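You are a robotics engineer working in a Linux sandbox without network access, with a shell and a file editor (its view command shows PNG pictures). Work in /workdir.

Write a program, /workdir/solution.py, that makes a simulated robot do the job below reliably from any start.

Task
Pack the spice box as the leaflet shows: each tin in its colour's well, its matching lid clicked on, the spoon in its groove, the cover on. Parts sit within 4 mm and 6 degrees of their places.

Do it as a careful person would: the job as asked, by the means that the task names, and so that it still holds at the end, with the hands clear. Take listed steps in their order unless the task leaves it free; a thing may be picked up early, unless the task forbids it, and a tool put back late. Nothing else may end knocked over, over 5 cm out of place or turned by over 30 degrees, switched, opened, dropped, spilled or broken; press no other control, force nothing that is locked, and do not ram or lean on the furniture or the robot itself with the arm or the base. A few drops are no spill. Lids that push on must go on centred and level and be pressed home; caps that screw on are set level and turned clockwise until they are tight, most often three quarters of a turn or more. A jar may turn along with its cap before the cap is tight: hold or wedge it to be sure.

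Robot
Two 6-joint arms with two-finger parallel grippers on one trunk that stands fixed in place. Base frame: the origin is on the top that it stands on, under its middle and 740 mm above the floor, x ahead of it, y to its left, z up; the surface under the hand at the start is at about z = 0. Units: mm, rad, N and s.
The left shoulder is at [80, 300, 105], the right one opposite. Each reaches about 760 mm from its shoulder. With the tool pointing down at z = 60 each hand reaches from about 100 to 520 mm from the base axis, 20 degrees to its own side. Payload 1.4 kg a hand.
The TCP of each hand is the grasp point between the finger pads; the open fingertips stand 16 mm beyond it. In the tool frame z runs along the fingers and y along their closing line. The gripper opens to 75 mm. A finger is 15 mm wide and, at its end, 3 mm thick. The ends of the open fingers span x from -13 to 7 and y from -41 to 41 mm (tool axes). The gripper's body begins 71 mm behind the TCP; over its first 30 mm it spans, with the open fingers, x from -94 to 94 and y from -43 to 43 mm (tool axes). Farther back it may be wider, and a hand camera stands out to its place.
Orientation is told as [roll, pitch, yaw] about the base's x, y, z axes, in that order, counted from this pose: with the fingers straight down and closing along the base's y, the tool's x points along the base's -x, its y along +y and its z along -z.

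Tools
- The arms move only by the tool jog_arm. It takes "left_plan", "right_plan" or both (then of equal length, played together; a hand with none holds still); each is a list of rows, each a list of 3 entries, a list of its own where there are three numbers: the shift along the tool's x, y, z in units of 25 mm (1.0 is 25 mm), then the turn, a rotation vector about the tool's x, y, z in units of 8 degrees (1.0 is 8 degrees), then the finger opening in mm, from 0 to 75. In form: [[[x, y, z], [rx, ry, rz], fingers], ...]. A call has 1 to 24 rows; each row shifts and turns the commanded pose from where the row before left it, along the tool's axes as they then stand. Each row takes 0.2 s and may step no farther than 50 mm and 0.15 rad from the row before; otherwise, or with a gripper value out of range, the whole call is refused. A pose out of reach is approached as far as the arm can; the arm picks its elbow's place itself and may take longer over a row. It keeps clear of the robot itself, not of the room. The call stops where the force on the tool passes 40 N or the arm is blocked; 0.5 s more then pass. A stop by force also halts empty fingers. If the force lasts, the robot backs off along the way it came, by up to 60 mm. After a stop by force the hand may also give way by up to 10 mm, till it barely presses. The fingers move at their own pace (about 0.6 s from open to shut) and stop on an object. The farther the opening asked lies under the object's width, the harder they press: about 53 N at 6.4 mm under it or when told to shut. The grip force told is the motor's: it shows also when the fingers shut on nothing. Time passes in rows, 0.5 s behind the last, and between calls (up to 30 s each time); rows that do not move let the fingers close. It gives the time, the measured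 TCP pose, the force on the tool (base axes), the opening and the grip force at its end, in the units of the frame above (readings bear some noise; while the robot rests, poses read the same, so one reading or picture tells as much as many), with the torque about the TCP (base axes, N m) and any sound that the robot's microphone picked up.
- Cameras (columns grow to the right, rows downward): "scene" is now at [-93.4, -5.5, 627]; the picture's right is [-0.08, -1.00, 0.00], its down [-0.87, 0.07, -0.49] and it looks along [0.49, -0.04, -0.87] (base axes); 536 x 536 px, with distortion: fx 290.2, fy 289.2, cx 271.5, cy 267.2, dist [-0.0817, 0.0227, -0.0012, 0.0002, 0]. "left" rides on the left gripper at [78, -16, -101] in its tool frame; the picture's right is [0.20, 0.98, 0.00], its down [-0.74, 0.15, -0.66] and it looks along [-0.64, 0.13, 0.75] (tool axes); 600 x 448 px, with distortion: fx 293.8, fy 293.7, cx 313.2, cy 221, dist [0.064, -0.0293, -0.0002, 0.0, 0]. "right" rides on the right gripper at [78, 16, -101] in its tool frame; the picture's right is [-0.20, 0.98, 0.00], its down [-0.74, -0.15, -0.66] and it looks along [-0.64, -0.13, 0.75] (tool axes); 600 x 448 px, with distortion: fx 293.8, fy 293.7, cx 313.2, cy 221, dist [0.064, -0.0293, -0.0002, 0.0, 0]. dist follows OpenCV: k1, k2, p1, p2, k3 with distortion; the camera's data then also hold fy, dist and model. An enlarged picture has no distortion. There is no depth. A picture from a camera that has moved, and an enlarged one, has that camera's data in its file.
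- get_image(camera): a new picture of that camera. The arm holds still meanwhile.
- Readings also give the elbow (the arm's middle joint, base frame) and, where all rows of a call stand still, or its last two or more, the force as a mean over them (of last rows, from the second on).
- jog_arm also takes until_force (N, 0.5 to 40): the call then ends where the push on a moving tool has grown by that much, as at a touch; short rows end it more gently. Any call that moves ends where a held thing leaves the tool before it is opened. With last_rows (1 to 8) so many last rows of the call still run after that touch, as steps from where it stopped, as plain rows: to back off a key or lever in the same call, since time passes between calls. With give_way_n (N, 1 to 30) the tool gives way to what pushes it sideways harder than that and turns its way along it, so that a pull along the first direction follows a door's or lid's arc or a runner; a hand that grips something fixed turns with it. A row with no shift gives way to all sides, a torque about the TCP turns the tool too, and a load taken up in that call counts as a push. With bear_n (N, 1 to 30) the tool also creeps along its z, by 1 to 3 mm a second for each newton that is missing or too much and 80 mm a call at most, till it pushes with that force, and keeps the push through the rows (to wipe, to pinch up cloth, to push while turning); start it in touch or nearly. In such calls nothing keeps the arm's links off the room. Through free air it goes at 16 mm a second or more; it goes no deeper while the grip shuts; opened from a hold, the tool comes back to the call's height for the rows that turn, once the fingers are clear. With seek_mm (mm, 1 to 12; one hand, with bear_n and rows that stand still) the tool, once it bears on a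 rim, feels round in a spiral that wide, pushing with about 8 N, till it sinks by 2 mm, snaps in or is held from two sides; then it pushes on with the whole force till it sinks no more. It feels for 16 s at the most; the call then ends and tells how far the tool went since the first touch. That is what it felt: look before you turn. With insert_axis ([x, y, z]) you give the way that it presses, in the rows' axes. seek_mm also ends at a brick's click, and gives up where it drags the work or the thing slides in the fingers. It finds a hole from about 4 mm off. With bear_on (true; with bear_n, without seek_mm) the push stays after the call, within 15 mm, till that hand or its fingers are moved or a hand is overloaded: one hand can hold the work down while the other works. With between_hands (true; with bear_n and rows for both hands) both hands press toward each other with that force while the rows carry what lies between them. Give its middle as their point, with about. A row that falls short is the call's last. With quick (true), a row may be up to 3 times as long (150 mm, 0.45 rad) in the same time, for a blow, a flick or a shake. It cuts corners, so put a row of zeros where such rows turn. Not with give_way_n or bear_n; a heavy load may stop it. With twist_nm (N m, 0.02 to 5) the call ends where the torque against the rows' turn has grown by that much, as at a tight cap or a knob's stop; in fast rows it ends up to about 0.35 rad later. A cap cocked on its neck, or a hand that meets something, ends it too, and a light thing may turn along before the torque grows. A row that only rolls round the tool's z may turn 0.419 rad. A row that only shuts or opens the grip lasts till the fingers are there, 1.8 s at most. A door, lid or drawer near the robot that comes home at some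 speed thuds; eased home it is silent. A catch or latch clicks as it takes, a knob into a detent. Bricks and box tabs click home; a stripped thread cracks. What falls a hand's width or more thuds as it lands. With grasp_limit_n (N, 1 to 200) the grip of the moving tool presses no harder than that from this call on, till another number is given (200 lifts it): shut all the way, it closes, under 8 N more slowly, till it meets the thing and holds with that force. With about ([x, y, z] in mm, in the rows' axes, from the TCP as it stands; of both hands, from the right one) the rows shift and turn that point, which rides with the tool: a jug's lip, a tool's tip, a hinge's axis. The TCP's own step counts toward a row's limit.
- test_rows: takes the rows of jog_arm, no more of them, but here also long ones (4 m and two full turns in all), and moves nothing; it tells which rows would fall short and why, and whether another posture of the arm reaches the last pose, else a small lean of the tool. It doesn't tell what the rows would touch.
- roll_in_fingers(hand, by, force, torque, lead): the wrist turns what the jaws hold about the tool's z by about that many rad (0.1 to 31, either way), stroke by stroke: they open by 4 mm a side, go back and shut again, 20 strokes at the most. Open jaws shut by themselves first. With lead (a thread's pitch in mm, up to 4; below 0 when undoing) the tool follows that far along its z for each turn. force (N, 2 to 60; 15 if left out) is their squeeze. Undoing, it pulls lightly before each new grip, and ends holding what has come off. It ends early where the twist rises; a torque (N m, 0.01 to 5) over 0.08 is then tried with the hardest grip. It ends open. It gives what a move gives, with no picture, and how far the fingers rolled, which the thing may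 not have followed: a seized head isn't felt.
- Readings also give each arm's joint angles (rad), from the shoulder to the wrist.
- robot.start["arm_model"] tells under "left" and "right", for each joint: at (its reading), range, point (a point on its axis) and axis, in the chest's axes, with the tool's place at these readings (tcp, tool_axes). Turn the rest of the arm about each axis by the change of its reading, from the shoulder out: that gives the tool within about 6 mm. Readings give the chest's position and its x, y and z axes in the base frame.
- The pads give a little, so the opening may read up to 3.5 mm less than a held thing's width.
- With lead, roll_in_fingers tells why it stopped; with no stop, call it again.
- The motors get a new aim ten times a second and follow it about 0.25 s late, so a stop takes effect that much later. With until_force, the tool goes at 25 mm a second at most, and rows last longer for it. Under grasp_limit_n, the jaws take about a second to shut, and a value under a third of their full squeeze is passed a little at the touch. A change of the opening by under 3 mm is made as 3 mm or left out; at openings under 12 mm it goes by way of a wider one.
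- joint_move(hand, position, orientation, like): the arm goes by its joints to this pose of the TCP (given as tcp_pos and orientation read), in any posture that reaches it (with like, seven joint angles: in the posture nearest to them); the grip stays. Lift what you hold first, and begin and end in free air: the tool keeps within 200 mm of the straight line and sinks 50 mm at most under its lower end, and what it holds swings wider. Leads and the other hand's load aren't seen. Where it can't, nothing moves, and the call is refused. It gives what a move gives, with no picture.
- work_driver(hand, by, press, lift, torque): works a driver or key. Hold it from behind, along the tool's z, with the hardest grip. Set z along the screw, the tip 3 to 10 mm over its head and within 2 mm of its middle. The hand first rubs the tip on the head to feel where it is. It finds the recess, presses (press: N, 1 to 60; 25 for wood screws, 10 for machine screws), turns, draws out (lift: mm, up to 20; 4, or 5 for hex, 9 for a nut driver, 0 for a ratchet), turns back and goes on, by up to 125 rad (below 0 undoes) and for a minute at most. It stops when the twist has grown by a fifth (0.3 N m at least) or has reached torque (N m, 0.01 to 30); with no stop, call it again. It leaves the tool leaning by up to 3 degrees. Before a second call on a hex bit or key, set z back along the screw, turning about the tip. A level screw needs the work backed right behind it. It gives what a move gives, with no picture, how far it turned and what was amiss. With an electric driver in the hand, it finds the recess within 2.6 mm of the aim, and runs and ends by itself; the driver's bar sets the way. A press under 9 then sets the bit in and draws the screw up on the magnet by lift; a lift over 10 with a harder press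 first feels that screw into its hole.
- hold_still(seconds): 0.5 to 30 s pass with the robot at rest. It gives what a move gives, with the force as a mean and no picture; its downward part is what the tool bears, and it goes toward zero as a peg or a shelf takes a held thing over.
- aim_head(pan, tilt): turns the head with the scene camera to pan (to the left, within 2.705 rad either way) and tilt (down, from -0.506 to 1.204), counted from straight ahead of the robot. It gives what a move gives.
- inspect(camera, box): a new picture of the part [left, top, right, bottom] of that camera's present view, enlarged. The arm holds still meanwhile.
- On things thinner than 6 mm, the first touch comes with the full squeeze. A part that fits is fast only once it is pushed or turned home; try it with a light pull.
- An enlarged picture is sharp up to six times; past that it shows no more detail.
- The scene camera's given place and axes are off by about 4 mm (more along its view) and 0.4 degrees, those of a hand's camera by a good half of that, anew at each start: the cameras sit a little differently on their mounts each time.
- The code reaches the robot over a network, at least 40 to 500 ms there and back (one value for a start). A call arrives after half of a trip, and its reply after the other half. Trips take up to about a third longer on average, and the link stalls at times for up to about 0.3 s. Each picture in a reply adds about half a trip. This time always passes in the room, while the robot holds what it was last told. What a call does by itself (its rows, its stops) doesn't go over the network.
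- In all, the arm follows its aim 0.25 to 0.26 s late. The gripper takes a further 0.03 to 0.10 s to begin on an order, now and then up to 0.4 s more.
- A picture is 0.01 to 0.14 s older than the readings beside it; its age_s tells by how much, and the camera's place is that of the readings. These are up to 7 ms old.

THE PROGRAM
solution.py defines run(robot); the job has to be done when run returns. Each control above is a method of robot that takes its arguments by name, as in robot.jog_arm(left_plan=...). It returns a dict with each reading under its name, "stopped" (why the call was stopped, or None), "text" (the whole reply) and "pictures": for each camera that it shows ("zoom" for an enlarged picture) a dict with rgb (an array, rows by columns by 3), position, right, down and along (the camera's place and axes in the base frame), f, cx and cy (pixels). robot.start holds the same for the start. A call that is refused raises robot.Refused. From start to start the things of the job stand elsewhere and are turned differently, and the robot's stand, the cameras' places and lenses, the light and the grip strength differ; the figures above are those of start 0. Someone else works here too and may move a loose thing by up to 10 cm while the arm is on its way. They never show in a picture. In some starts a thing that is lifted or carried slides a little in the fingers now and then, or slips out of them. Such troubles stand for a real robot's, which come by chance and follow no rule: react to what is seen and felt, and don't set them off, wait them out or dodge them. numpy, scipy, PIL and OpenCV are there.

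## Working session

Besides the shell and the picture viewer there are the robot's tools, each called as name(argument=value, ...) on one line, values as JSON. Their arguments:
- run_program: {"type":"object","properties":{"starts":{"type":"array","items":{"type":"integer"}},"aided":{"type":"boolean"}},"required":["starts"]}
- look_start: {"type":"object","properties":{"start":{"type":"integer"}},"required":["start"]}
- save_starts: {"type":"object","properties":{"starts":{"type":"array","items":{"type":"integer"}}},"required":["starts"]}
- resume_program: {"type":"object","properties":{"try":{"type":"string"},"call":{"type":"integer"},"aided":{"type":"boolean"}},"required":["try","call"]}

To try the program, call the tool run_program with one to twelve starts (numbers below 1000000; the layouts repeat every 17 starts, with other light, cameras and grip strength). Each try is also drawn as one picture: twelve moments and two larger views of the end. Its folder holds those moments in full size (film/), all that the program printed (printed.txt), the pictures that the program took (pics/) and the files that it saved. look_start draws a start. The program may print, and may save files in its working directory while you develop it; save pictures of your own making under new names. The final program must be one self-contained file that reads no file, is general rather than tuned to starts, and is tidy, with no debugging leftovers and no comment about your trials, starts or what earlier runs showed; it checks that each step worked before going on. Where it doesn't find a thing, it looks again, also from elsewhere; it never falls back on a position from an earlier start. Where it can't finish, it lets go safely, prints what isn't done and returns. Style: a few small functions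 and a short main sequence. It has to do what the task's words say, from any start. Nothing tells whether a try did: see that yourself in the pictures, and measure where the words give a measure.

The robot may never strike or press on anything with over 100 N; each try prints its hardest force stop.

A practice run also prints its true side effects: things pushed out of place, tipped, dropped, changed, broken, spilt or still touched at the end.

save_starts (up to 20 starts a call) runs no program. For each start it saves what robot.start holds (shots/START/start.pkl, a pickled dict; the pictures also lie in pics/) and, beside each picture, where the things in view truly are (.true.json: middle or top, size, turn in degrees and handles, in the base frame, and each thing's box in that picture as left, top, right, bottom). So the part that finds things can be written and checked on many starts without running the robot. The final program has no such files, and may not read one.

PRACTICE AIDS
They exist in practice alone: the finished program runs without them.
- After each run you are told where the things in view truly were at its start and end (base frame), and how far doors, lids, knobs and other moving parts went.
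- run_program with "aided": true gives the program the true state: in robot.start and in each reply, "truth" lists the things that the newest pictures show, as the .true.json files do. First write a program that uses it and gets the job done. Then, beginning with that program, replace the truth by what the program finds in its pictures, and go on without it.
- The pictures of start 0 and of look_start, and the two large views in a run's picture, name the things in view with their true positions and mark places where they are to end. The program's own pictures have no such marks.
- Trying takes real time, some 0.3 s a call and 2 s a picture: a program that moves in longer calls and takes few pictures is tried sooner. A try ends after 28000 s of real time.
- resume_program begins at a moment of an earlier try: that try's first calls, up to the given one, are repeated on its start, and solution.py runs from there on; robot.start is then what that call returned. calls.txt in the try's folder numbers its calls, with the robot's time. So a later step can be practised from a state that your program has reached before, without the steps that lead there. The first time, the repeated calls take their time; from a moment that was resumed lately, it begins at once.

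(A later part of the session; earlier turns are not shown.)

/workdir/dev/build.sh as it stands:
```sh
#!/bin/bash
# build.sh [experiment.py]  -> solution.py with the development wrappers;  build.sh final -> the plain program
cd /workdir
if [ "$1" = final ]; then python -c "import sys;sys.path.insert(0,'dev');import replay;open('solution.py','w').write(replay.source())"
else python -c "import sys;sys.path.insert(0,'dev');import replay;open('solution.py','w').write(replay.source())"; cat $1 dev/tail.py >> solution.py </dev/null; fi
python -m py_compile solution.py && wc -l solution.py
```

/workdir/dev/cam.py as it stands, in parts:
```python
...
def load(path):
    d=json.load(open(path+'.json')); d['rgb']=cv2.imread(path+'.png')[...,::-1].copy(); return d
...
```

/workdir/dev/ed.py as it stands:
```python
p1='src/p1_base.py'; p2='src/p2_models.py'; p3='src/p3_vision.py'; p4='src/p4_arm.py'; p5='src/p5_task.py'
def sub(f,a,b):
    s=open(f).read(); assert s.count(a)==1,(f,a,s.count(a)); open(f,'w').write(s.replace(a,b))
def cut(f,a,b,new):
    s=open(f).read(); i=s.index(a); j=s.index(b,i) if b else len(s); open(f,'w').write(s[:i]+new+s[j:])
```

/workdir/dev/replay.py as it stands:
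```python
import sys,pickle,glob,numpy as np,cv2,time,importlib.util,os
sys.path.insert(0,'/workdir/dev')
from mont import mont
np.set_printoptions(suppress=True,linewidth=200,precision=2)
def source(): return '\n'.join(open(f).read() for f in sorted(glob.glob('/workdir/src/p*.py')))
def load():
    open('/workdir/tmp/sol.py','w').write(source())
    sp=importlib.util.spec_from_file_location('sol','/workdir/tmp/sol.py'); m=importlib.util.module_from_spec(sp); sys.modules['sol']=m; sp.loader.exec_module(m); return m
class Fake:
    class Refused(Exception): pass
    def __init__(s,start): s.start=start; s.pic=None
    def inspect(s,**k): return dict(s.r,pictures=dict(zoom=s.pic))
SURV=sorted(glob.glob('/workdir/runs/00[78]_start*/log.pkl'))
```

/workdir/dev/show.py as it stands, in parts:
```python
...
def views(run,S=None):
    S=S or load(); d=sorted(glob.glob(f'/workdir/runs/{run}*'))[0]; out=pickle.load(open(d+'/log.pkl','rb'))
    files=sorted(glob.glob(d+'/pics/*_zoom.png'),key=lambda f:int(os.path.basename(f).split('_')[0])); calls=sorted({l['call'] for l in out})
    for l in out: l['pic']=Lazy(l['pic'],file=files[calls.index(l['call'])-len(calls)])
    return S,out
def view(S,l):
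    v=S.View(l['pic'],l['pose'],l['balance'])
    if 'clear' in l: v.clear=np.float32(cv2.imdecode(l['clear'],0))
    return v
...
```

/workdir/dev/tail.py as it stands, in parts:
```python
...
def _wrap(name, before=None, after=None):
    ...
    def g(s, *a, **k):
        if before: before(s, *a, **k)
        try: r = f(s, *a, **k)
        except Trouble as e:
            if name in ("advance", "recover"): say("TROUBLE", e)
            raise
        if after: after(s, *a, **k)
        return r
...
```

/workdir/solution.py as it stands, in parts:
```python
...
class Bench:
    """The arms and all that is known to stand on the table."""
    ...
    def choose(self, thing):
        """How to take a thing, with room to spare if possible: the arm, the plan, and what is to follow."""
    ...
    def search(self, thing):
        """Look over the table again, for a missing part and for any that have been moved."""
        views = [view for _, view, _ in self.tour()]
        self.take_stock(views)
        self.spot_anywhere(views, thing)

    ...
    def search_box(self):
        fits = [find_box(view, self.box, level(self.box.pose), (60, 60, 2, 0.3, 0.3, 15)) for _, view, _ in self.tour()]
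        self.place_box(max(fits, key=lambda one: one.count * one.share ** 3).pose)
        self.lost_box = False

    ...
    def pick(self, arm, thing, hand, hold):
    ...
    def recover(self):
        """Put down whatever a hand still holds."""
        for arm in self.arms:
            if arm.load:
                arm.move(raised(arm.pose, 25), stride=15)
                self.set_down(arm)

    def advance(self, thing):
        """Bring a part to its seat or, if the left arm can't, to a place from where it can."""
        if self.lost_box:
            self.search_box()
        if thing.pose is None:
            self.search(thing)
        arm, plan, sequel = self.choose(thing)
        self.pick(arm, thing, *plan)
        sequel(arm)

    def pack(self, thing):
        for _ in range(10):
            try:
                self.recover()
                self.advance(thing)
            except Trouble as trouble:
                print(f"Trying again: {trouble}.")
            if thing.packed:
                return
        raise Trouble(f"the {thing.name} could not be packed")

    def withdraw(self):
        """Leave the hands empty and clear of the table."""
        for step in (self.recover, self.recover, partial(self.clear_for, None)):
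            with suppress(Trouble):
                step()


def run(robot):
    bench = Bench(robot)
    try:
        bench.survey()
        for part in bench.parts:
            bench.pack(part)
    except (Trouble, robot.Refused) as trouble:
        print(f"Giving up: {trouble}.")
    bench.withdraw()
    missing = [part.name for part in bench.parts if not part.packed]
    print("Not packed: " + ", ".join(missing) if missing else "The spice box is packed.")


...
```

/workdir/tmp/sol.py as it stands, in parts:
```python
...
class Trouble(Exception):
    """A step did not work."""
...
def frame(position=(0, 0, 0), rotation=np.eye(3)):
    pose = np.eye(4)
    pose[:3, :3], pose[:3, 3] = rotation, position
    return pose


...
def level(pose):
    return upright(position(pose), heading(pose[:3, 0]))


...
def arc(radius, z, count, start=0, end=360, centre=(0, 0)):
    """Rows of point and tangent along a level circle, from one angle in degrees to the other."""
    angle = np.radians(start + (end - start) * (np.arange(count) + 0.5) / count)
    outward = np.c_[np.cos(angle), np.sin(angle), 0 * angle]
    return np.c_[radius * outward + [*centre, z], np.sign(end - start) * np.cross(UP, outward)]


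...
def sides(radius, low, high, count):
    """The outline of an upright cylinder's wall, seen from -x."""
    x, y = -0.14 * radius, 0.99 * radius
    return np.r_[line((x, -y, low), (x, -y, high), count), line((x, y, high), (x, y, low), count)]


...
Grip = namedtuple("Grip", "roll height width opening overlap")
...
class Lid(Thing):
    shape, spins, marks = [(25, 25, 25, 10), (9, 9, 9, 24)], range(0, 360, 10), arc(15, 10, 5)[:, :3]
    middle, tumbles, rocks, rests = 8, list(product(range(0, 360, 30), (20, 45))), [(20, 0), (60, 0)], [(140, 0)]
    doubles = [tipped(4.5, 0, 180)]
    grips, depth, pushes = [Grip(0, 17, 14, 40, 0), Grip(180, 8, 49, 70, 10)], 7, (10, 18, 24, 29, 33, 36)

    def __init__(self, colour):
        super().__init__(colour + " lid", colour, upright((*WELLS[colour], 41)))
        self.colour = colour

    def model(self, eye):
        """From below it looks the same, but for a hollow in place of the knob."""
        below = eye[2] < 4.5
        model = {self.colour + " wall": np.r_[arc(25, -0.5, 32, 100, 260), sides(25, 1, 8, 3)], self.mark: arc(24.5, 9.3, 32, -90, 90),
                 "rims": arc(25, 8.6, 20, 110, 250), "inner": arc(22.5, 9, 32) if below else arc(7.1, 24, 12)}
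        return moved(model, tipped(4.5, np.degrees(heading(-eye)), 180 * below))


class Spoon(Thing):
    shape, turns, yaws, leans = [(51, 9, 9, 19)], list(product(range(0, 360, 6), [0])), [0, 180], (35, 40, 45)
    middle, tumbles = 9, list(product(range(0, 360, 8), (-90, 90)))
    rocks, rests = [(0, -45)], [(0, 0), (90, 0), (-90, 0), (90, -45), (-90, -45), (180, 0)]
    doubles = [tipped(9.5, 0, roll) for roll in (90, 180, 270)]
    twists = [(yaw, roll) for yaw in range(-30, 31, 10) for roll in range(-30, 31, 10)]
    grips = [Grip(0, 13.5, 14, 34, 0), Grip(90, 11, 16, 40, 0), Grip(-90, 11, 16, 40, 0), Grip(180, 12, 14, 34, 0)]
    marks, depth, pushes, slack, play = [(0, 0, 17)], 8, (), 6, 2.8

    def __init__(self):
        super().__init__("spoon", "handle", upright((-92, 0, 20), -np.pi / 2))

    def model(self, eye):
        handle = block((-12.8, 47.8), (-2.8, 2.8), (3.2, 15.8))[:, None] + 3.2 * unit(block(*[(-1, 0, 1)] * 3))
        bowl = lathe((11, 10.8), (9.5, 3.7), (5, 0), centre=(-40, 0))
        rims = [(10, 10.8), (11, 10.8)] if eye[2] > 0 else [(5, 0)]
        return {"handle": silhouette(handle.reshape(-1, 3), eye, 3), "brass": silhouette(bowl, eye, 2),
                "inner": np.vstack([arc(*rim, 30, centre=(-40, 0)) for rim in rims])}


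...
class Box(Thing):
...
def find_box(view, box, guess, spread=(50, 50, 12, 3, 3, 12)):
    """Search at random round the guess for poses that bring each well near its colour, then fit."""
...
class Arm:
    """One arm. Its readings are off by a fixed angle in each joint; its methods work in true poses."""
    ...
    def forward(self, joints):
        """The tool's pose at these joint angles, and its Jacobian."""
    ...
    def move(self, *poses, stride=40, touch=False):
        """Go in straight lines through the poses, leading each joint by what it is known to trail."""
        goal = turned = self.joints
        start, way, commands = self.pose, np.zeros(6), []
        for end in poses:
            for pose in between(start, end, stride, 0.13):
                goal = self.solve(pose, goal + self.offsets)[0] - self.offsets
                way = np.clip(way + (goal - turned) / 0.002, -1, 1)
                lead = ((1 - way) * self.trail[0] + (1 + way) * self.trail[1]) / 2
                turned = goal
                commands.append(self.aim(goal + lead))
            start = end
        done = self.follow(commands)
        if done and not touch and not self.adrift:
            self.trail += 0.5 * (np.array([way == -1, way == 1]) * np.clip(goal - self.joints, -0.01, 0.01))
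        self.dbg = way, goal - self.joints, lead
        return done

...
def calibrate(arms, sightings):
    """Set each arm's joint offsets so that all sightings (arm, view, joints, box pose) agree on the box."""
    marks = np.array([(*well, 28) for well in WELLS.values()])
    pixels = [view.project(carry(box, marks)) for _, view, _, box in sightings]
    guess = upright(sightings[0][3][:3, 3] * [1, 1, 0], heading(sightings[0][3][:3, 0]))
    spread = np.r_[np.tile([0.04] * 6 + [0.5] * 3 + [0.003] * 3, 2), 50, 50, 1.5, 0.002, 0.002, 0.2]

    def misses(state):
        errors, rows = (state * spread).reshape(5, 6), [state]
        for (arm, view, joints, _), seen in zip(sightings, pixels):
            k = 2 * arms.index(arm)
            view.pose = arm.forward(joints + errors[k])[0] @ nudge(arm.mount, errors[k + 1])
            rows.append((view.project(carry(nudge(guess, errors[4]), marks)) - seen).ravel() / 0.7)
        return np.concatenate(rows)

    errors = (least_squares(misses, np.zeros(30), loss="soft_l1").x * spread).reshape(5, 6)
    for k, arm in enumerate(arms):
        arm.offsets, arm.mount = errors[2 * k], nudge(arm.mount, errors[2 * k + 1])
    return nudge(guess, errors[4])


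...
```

```bash
cd /workdir && cat > tmp/calchk.py <<'E'
import sys; sys.path.insert(0,'/workdir/dev')
from show import *
import copy
S=load(); st=pickle.load(open('/workdir/shots/0/start.pkl','rb'))
R=[]; ls=S.least_squares
S.least_squares=lambda *a,**k:R.append(ls(*a,**k)) or R[-1]
for run in sys.argv[1:]:
    L=views(run,S)[1]; L0=L[0]; L=[l for l in L if 'side' in l][:19]
    def fresh():
        arms=[S.Arm(Fake(st),s) for s in ('left','right')]
        for a,m in zip(arms,L0['mounts']): a.mount=m
        return arms
    arms=fresh(); shots=[]
    for l in L:
        k=int(l['side']=='right'); l['pose']=arms[k].forward(l['joints'])[0]@arms[k].mount; shots.append((k,view(S,l),l['joints']))
    fits=[S.find_box(v,S.Box(),S.level(L0['box'])) for _,v,_ in shots]
    si=[(*s,f.pose) for s,f in zip(shots,fits) if f.share>.8 and f.count>250]
    out=[]
    nl=sum(s[0]==0 for s in si)
    for cutat,d in ((99,(0,0,0)),(nl,(40,0,0)),(nl,(0,40,0)),(nl,(0,90,0)),(nl,(90,0,0)),(1,(40,0,0)),(len(si)-1,(40,0,0))):
        arms=fresh()
        try: S.calibrate(arms,[(arms[k],copy.copy(v),j,S.frame(np.array(d)*(i>=cutat))@p) for i,(k,v,j,p) in enumerate(si)])
        except S.Trouble: pass
        r=R[-1]; out.append(f'{np.sqrt(np.mean(r.fun[30:]**2)):.2f}/{abs(r.fun[30:]).max():.1f}/{np.linalg.norm(r.x):.1f}')
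    print(run,nl,len(si)-nl,*out,flush=True)
E
timeout 570 python tmp/calchk.py 030_start12{2,3,4,5} & timeout 570 python /workdir/tmp/calchk.py 030_start12{6,7,8,9}; wait
```

```text
030_start122 5 4 0.89/3.0/7.0 0.83/2.8/6.9 3.00/12.6/18.4 6.28/28.7/29.8 0.79/2.9/9.5 2.91/14.7/31.6 2.18/7.8/74.7
030_start126 6 4 0.91/3.8/4.7 0.86/3.3/4.5 2.37/10.0/15.6 5.53/26.2/25.5 0.74/2.4/6.8 6.45/28.5/8.2 2.35/9.8/62.9
030_start123 6 5 0.86/3.7/7.6 0.79/3.2/7.4 2.59/10.9/18.2 5.63/25.3/27.2 0.75/2.4/9.4 6.06/28.2/10.2 6.02/26.9/7.4
030_start127 5 4 0.90/3.6/7.3 0.83/2.9/8.1 2.61/10.6/21.1 5.88/26.1/33.3 0.76/2.9/11.5 2.90/15.2/31.6 2.26/8.6/74.4
030_start124 5 6 1.03/4.6/6.1 0.92/3.8/6.3 2.74/11.3/22.4 5.59/24.3/64.3 0.84/2.7/9.0 2.72/14.0/30.9 6.95/30.3/10.3
030_start128 5 4 0.85/3.6/5.9 0.72/2.7/8.1 2.35/9.6/20.4 6.02/29.3/28.5 0.68/2.2/14.3 2.90/14.9/33.2 2.39/9.5/60.4
030_start125 5 6 0.98/4.7/2.7 0.84/3.8/3.7 2.29/9.6/17.4 5.33/24.7/50.5 0.71/2.9/7.1 2.83/15.3/34.4 7.98/36.9/5.8
030_start129 6 5 0.96/4.5/4.5 0.91/3.4/6.8 2.91/12.8/19.4 6.13/26.6/41.3 1.06/4.0/11.7 6.56/29.1/7.9 6.86/33.4/9.6
```

```bash
cd /workdir && cat > tmp/e.py <<'E'
import sys; sys.path.insert(0,'dev')
from ed import *
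sub(p2,'np.r_[arc(25, -0.5, 32, 100, 260), sides(25, 1, 8, 3)], self.mark: arc(24.5, 9.3, 32, -90, 90),','np.r_[arc(24.75, -0.5, 32, 100, 260), sides(24.75, 1, 8, 3)], self.mark: arc(24.25, 9.3, 32, -90, 90),')
sub(p2,'"rims": arc(25, 8.6, 20, 110, 250), "inner": arc(22.5, 9, 32) if below else arc(7.1, 24, 12)}','"rims": arc(24.75, 8.6, 20, 110, 250), "inner": arc(22.3, 9, 32) if below else arc(7, 24, 12)}')
sub(p2,'[Grip(0, 17, 14, 40, 0), Grip(180, 8, 49, 70, 10)]','[Grip(0, 16.3, 14, 40, 0), Grip(180, 7.3, 49, 70, 10)]')
sub(p2,'8, (), 6, 2.8','8, (), 6, 3.6')
sub(p4,'        self.dbg = way, goal - self.joints, lead\n','')
sub(p4,'''    errors = (least_squares(misses, np.zeros(30), loss="soft_l1").x * spread).reshape(5, 6)
''','''    best = least_squares(misses, np.zeros(30), loss="soft_l1")
    if np.std(best.fun[30:]) > 2:
        raise Trouble("the sightings of the box do not agree")
    errors = (best.x * spread).reshape(5, 6)
''')
sub('dev/tail.py','*s.dbg, ','')
E
python tmp/e.py && grep -n "Grip(180" src/p2* && sed -n '/def usable/,/yield k/p' src/p5* | head -5
```

```text
176:    grips, depth, pushes = [Grip(0, 16.3, 14, 40, 0), Grip(180, 7.3, 49, 70, 10)], 7, (10, 18, 24, 29, 33, 36)
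196:    grips = [Grip(0, 13.5, 14, 34, 0), Grip(90, 11, 16, 40, 0), Grip(-90, 11, 16, 40, 0), Grip(180, 12, 14, 34, 0)]
    def usable(self, arm, thing, place, hands, opening, costs=0, margin=1):
        """Numbers of those hand poses round the thing at place that are free and in reach, the roomiest and easiest first."""
        hands = np.array(hands)
        points, bearings = carry(hands, arm.outline(opening)), heading((position(hands) - arm.points[0]).T)
        easiest = Rotation.from_rotvec(np.outer(bearings, UP)) * Rotation.from_matrix(hand_pose(UP, 0, 20)[:3, :3])
```

```bash
cd /workdir && cat > tmp/e.py <<'E'
import sys; sys.path.insert(0,'dev')
from ed import *
sub(p2,'[Grip(0, 16.3, 14, 40, 0), Grip(180, 7.3, 49, 70, 10)]','[Grip(0, 16.5, 14, 40, 0), Grip(180, 7.5, 49, 70, 10)]')
cut(p5,'    def advance(self, thing):',None,'''    def advance(self, thing):
        """Bring a part to its seat or, if the left arm can't, to a place from where it can."""
        self.recover()
        if self.lost_box:
            self.search_box()
        if thing.pose is None:
            self.search(thing)
        arm, plan, sequel = self.choose(thing)
        self.pick(arm, thing, *plan)
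        sequel(arm)

    def withdraw(self):
        """Leave the hands empty and clear of the table."""
        for step in (self.recover, self.recover, partial(self.clear_for, None)):
            with suppress(Trouble, self.left.robot.Refused):
                step()


def repeat(step, until):
    for _ in range(10):
        try:
            step()
        except Trouble as trouble:
            print(f"Setback: {trouble}.")
        if until():
            return
    raise Trouble("ten attempts were not enough")


def run(robot):
    bench = Bench(robot)
    try:
        repeat(bench.survey, until=lambda: bench.box.pose is not None)
        for part in bench.parts:
            repeat(partial(bench.advance, part), until=lambda: part.packed)
    except (Trouble, robot.Refused) as trouble:
        print(f"Giving up: {trouble}.")
    bench.withdraw()
    missing = [part.name for part in bench.parts if not part.packed]
    print("Not packed: " + ", ".join(missing) if missing else "The spice box is packed.")
''')
sub('dev/tail.py','if name in ("advance", "recover")','if name in ("advance", "survey")')
E
python tmp/e.py && dev/build.sh && python -m pyflakes solution.py 2>&1 | head
```

```text
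1399 solution.py
python3.13: No module named pyflakes
```

run_program(starts=[130,131,132,133,134,135,136,137,138,139])

```text
start 130: the simulator could not run this start; take another

start 131: the simulator could not run this start; take another

start 132: the simulator could not run this start; take another

start 133: the simulator could not run this start; take another

start 134: the simulator could not run this start; take another

start 135: the simulator could not run this start; take another

start 136: the program ran to its end; ended at 1492 s after 779 calls; force stops 0; side effects: none; picture: runs/031_start136/film.png
truly, at the start (base frame, mm): spice box middle [394.0, 114.0, 14.0], turned -94.0 degrees; yellow turmeric tin middle [367.0, 268.0, 20.0], turned -83.0 degrees; black pepper tin middle [226.0, -306.0, 20.0], turned -65.0 degrees; red chilli tin middle [433.0, 364.0, 20.0], turned -85.0 degrees; green fennel tin middle [216.0, 248.0, 20.0], turned -75.0 degrees; white salt tin middle [433.0, -402.0, 20.0], turned -90.0 degrees; brown cumin tin middle [352.0, 364.0, 20.0], turned -77.0 degrees; purple mustard tin middle [445.0, 290.0, 20.0], turned -82.0 degrees; blue dal tin middle [272.0, 338.0, 20.0], turned -82.0 degrees; spice spoon middle [607.0, 169.0, 10.0], turned -79.0 degrees; spice box cover middle [410.0, -254.0, 40.0], turned -91.0 degrees; yellow tin lid middle [174.0, 175.0, 12.0], turned -13.0 degrees; black tin lid middle [489.0, -47.0, 12.0], turned 21.0 degrees; red tin lid middle [522.0, 283.0, 12.0], turned 9.0 degrees; green tin lid middle [135.0, -82.0, 12.0], turned -20.0 degrees; white tin lid middle [523.0, 360.0, 12.0], turned 6.0 degrees
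truly, at the end (base frame, mm): spice box middle [394.0, 114.0, 14.0], turned -94.0 degrees; yellow turmeric tin middle [475.0, 169.0, 28.0], turned -135.0 degrees; black pepper tin middle [470.0, 109.0, 28.0], turned 40.0 degrees; red chilli tin middle [466.0, 48.0, 28.0], turned -132.0 degrees; green fennel tin middle [415.0, 172.0, 28.0], turned -83.0 degrees; white salt tin middle [411.0, 112.0, 28.0], turned 126.0 degrees; brown cumin tin middle [406.0, 53.0, 28.0], turned -125.0 degrees; orange sambar tin middle [169.0, -396.0, 20.0], turned -110.0 degrees; purple mustard tin middle [445.0, 290.0, 20.0], turned -82.0 degrees; blue dal tin middle [272.0, 338.0, 20.0], turned -82.0 degrees; spice spoon middle [607.0, 169.0, 10.0], turned -79.0 degrees; spice box cover middle [410.0, -254.0, 40.0], turned -91.0 degrees; yellow tin lid middle [475.0, 169.0, 53.0], turned 5.0 degrees; black tin lid middle [470.0, 109.0, 53.0], turned 32.0 degrees; red tin lid middle [466.0, 48.0, 53.0], turned -15.0 degrees; green tin lid middle [135.0, -82.0, 12.0], turned -20.0 degrees
Setback: the white tin is not where it was.
Setback: the brown lid is not in the fingers.
Setback: the brown lid is not where it was.
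Setback: the brown lid is not where it was.
Setback: the brown lid is out of both hands' reach.
Setback: the brown lid is not where it was.
Setback: the brown lid is out of both hands' reach.
Setback: the brown lid is not where it was.
Setback: the brown lid is not where it was.
Setback: the brown lid is not where it was.
Setback: the brown lid is not where it was.
Giving up: ten attempts were not enough.
Not packed: brown lid, white lid, green lid, blue tin, purple tin, orange tin, blue lid, purple lid, orange lid, spoon, cover

start 137: the simulator could not run this start; take another

start 138: the program ran to its end; ended at 1121 s after 789 calls; force stops 0; side effects: none; picture: runs/031_start138/film.png
truly, at the start (base frame, mm): spice box middle [398.0, 111.0, 14.0], turned -98.0 degrees; yellow turmeric tin middle [360.0, 285.0, 20.0], turned -77.0 degrees; black pepper tin middle [368.0, -381.0, 20.0], turned -101.0 degrees; red chilli tin middle [432.0, 368.0, 20.0], turned -98.0 degrees; green fennel tin middle [236.0, 277.0, 20.0], turned -86.0 degrees; white salt tin middle [441.0, -389.0, 20.0], turned -84.0 degrees; brown cumin tin middle [353.0, 367.0, 20.0], turned -100.0 degrees; orange sambar tin middle [185.0, -344.0, 20.0], turned -62.0 degrees; purple mustard tin middle [430.0, 274.0, 20.0], turned -96.0 degrees; blue dal tin middle [273.0, 395.0, 20.0], turned -111.0 degrees; spice spoon middle [587.0, 166.0, 10.0], turned -86.0 degrees; spice box cover middle [400.0, -232.0, 40.0], turned -89.0 degrees; yellow tin lid middle [211.0, 206.0, 12.0], turned -14.0 degrees; black tin lid middle [434.0, -85.0, 12.0], turned -1.0 degrees; red tin lid middle [496.0, 281.0, 12.0], turned 2.0 degrees; green tin lid middle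 [201.0, -140.0, 12.0], turned -2.0 degrees
truly, at the end (base frame, mm): spice box middle [398.0, 111.0, 14.0], turned -98.0 degrees; yellow turmeric tin middle [482.0, 160.0, 28.0], turned -130.0 degrees; black pepper tin middle [473.0, 100.0, 28.0], turned -120.0 degrees; red chilli tin middle [466.0, 41.0, 28.0], turned -128.0 degrees; white salt tin middle [415.0, 109.0, 28.0], turned -82.0 degrees; brown cumin tin middle [406.0, 50.0, 28.0], turned -151.0 degrees; purple mustard tin middle [356.0, 117.0, 28.0], turned -144.0 degrees; blue dal tin middle [348.0, 58.0, 28.0], turned -157.0 degrees; spice spoon middle [306.0, 125.0, 30.0], turned -99.0 degrees; spice box cover middle [398.0, 111.0, 56.0], turned -98.0 degrees; yellow tin lid middle [482.0, 160.0, 53.0], turned -14.0 degrees; black tin lid middle [473.0, 100.0, 53.0], turned 19.0 degrees; red tin lid middle [466.0, 41.0, 53.0], turned -22.0 degrees; green tin lid middle [423.0, 167.0, 53.0], turned 60.0 degrees; white tin lid middle [415.0, 109.0, 53.0], turned -40.0 degrees; brown tin lid middle [406.0, 50.0, 53.0], turned 110.0 degrees
Setback: the green tin is not in the fingers.
Setback: the brown lid is not where it was.
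The spice box is packed.

start 139: the simulator could not run this start; take another
```

```bash
cd /workdir; ls -d runs/031*; free -m | head -2; grep -v test_rows runs/031_start136/out.txt | awk '/advance brown lid/{f=1} f' | grep -v "move . travel\|move . tour" | cut -c1-190 | head -70
```

```text
runs/031_start130
runs/031_start131
runs/031_start132
runs/031_start133
runs/031_start134
runs/031_start135
runs/031_start136
runs/031_start137
runs/031_start138
runs/031_start139
               total        used        free      shared  buff/cache   available
Mem:            3984         322        3651          13         238        3662
 524.0 #359 == advance brown lid [ 591.4 -398.5  -12.7]
 528.2 #361   pick right brown lid [ 586.4 -405.9   13.5] yaw 56 lean 41 roll 0
 532.5 #363       fit look_at brown lid v125 0.90/92 sc0.83 d [ 8.8 -5.2  4.3] [ 0.4  2.  -0.2] at [ 600.2 -403.6   -8.4]
 534.4 #364       move r pick [ 595.7 -411.2   42.8] err [-2.9  0.5 -2.1] [-0.   0.5 -0. ] F [-1.7, 0.3, -0.9] w 39.80
 534.4 #365       fit look_at brown lid v126 0.91/93 sc0.80 d [ 3.4 -3.6  0.9] [ 0.1 -0.2 -0.5] at [ 603.6 -407.3   -7.5]
 536.0 #366       move r pick [ 599.  -414.8   18.7] err [0.3 0.3 3.7] [ 0.4 -0.8  0. ] F [0.9, -0.5, 5.5] w 39.80
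 536.0 #367       fit look_at brown lid v127 0.86/86 sc0.59 d [ 6.1  0.1 -0.4] [-0.1  0.2 -1.1] at [ 609.6 -407.2   -7.9]
 537.5 #368       move r pick [ 605.  -414.6   18.4] err [-0.8  1.8  3.9] [ 0.7 -0.5  0. ] F [-1.8, 0.6, 1.3] w 39.80
 538.8 #369 TROUBLE the brown lid is not in the fingers
 538.8 #369 == advance brown lid None
 538.8 #369   SEARCH brown lid
 611.1 #411    spot cover[379, -270, -8]
 611.1 #411    spot brown lidNone white lid[520, 337, -9] green lid[113, -91, -6] blue tin[269, 330, -6] purple tin[440, 272, -10] orange tin[136, -394, -9] blue lid[180, 91, -8] purple lid[
 611.1 #411       fit support brown lid v137 0.89/108 sc0.45 d [-0.6 -1.6  6.3] [ 0.8  9.6 -0.8] at [ 248.3 -297.9   72.8]
 611.1 #411       fit support brown lid v137 0.71/72 sc0.46 d [-1.2  1.   6.9] [ 1.1  9.8 -0.5] at [ 241.8 -295.    66.6]
 611.1 #411       fit support brown lid v138 0.75/91 sc0.42 d [-3.4  2.1  2.6] [ 0.1 -0.3  0.1] at [ 245.6 -294.1   69.1]
 611.1 #411       fit support brown lid v138 0.62/63 sc0.43 d [-2.7  2.8  2. ] [-0.1 -0.2  0. ] at [ 240.3 -293.3   61.7]
 611.1 #411       fit support brown lid v145 0.51/62 sc0.55 d [-4.4  5.7  7.3] [ 1.1  2.5 -0.9] at [ 244.6 -290.5   73.8]
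 611.1 #411       fit support brown lid v145 0.45/46 sc0.54 d [-3.5  3.8  4.9] [0.1 2.2 0.1] at [ 239.6 -292.3   64.6]
 611.1 #411    anywhere brown lid mid [ 243.7 -296.1   60.5] axis [-0.7  0.  -0.8] tilt 139 views 128-146
 611.1 #412   pick right brown lid [ 247.6 -295.9   71.1] yaw -6 lean -21 roll -3
 644.5 #414       fit look_at brown lid v147 0.21/26 sc0.25 d [ 1.3 -3.2 -6.1] [-0.9 11.2  0.9] at [ 250.3 -299.5   60.4]
 644.5 #415    spot brown lidNone
 644.5 #415 TROUBLE the brown lid is not where it was
 644.5 #415 == advance brown lid None
 644.5 #415   SEARCH brown lid
 715.8 #457    spot cover[379, -270, -8]
 715.8 #457    spot brown lidNone white lid[522, 340, -10] green lid[113, -92, -6] blue tin[269, 329, -5] purple tin[442, 275, -11] orange tin[135, -393, -9] blue lid[180, 91, -8] purple lid
 715.8 #457       fit support brown lid v151 0.52/63 sc0.02 d [-1.8 -3.4 -5.4] [ 4.6 -5.5 -2.1] at [364.1  38.3  30.8]
 715.8 #457       fit support brown lid v151 0.49/50 sc0.15 d [-6.3  2.5 -2.7] [-3.6 -5.9  4.5] at [354.6  42.6  26.3]
 715.8 #457       fit support brown lid v152 0.61/74 sc0.05 d [14.8 -3.2  2.8] [-0.1  0.7 -0.5] at [380.7  38.5  39. ]
 715.8 #457       fit support brown lid v152 0.44/45 sc-0.01 d [-6.6 -0.4  1.3] [-0.5  0.6  0.2] at [354.3  39.7  30.2]
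 715.8 #457       fit support brown lid v153 0.41/50 sc0.07 d [ 2.5  3.7 -3.9] [ 1.4 -2.2 -0.5] at [368.4  45.4  32.4]
 715.8 #457       fit support brown lid v153 0.46/47 sc0.09 d [ 2.8  4.  -4.6] [ 0.5 -0.8 -0.2] at [363.7  44.1  24.4]
 715.8 #457       fit support brown lid v160 0.61/75 sc0.26 d [-3.6  2.2  6.4] [ 3.7  5.4 -4. ] at [362.3  43.9  42.6]
 715.8 #457       fit support brown lid v160 0.62/63 sc0.26 d [-2.6  4.2  4.2] [ 3.6  5.3 -3.6] at [358.3  44.3  33.1]
 715.8 #457       fit support brown lid v161 0.56/68 sc0.18 d [ 2.9 -3.  -1.8] [-3.7 10.6  0.3] at [368.8  38.8  34.4]
 715.8 #457       fit support brown lid v161 0.53/54 sc0.15 d [ 1.4 -5.1  2.6] [-2.9  8.5 -0. ] at [362.4  35.   31.5]
 715.8 #457       fit support brown lid v163 0.69/84 sc0.29 d [-0.5  3.3 -1.4] [ 4.1 -0.  -2.9] at [365.4  45.   34.8]
 715.8 #457       fit support brown lid v163 0.72/73 sc0.26 d [-1.5  2.6  0. ] [ 3.9  0.7 -3.3] at [359.5  42.7  29. ]
 715.8 #457    anywhere brown lid mid [365.4  41.5  35.4] axis [0.6 0.2 0.8] tilt 36 views 149-167
 747.3 #459   pick left brown lid [369.9  46.4  54.9] yaw -3 lean 2 roll -15
 751.4 #461       fit look_at brown lid v168 0.34/35 sc0.10 d [13.4  2.6  0.9] [ 2.5  5.2 -8.4] at [374.4  42.7  29.8]
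 751.4 #462    spot brown lidNone
 751.4 #462 TROUBLE the brown lid is not where it was
 751.4 #462 == advance brown lid None
 751.4 #462   SEARCH brown lid
 819.0 #503    spot cover[379, -270, -8]
 819.0 #503    spot brown lidNone white lid[522, 340, -11] green lid[113, -91, -6] blue tin[269, 329, -5] purple tin[441, 275, -11] orange tin[136, -393, -9] blue lid[178, 90, -7] purple lid
 819.0 #503       fit support brown lid v181 0.48/59 sc0.35 d [ 3.9 -3.8  4.9] [-7.5  2.8 -6.8] at [ 476.7 -166.6   34.4]
 819.0 #503       fit support brown lid v181 0.47/48 sc0.34 d [ 3.9 -5.2  4.3] [-7.7  2.7 -4.9] at [ 476.2 -176.6   31.4]
 819.0 #503       fit support brown lid v184 0.84/86 sc0.17 d [ 7.  -0.  -3.8] [ 6.7 -1.1  1.6] at [ 479.9 -162.8   25.7]
 819.0 #503       fit support brown lid v184 0.80/98 sc0.17 d [ 7.4  0.4 -4.3] [ 5.9 -0.6  0.9] at [ 479.7 -171.    22.7]
 819.0 #503       fit support brown lid v188 0.55/56 sc0.16 d [11.6  8.8  8.7] [15.4 -1.8  1.9] at [ 484.5 -154.    38.2]
 819.0 #503       fit support brown lid v188 0.72/88 sc0.13 d [8.6 8.7 8.9] [15.9 -1.   0.8] at [ 480.8 -162.8   36. ]
 819.0 #503    anywhere brown lid mid [ 472.3 -170.5   27.3] axis [-0.1 -1.  -0.3] tilt 106 views 170-188
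 819.0 #503 TROUBLE the brown lid is out of both hands' reach
 819.0 #503 == advance brown lid None
 819.0 #503   SEARCH brown lid
 918.5 #545    spot cover[379, -270, -8]
 918.5 #545    spot brown lidNone white lid[522, 340, -10] green lid[113, -91, -6] blue tin[269, 330, -6] purple tin[441, 275, -11] orange tin[135, -394, -9] blue lid[180, 91, -8] purple lid
 918.5 #545       fit support brown lid v203 0.55/56 sc0.39 d [-5.7 -5.5  0.5] [-16.7   2.7   2.3] at [ 419.4 -370.    64.8]
 918.5 #545       fit support brown lid v203 0.71/87 sc0.42 d [-1.  -3.3  3.9] [-16.4   3.1   2.3] at [ 425.  -359.1   65.9]
 918.5 #545       fit support brown lid v204 0.40/41 sc0.05 d [3.1 2.9 6.5] [-2.5 -0.5 -3.7] at [ 428.1 -361.5   70.8]
 918.5 #545       fit support brown lid v204 0.39/48 sc0.05 d [2.7 2.2 5.5] [-1.1  0.  -0.1] at [ 428.7 -353.6   67.6]
 918.5 #545       fit support brown lid v205 0.71/87 sc0.43 d [-1.9  5.5 -1.8] [3.3 0.3 3.3] at [ 423.1 -359.    62.4]
 918.5 #545       fit support brown lid v205 0.57/58 sc0.31 d [-4.7  4.4 -7.7] [3.7 0.5 3.4] at [ 421.3 -351.4   54.4]
 918.5 #545       fit support brown lid v206 0.43/44 sc-0.12 d [1.6 2.5 1.7] [-3.5  0.4 -0.1] at [ 426.6 -361.9   66. ]
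 918.5 #545       fit support brown lid v206 0.73/89 sc0.28 d [-7.6  7.8 -0.7] [-17.7   4.3   8.1] at [ 418.4 -348.    61.4]
 918.5 #545       fit support brown lid v207 0.71/87 sc0.42 d [-1.2  2.8  1.6] [0.4 1.  3.4] at [ 423.9 -361.7   65.9]
```

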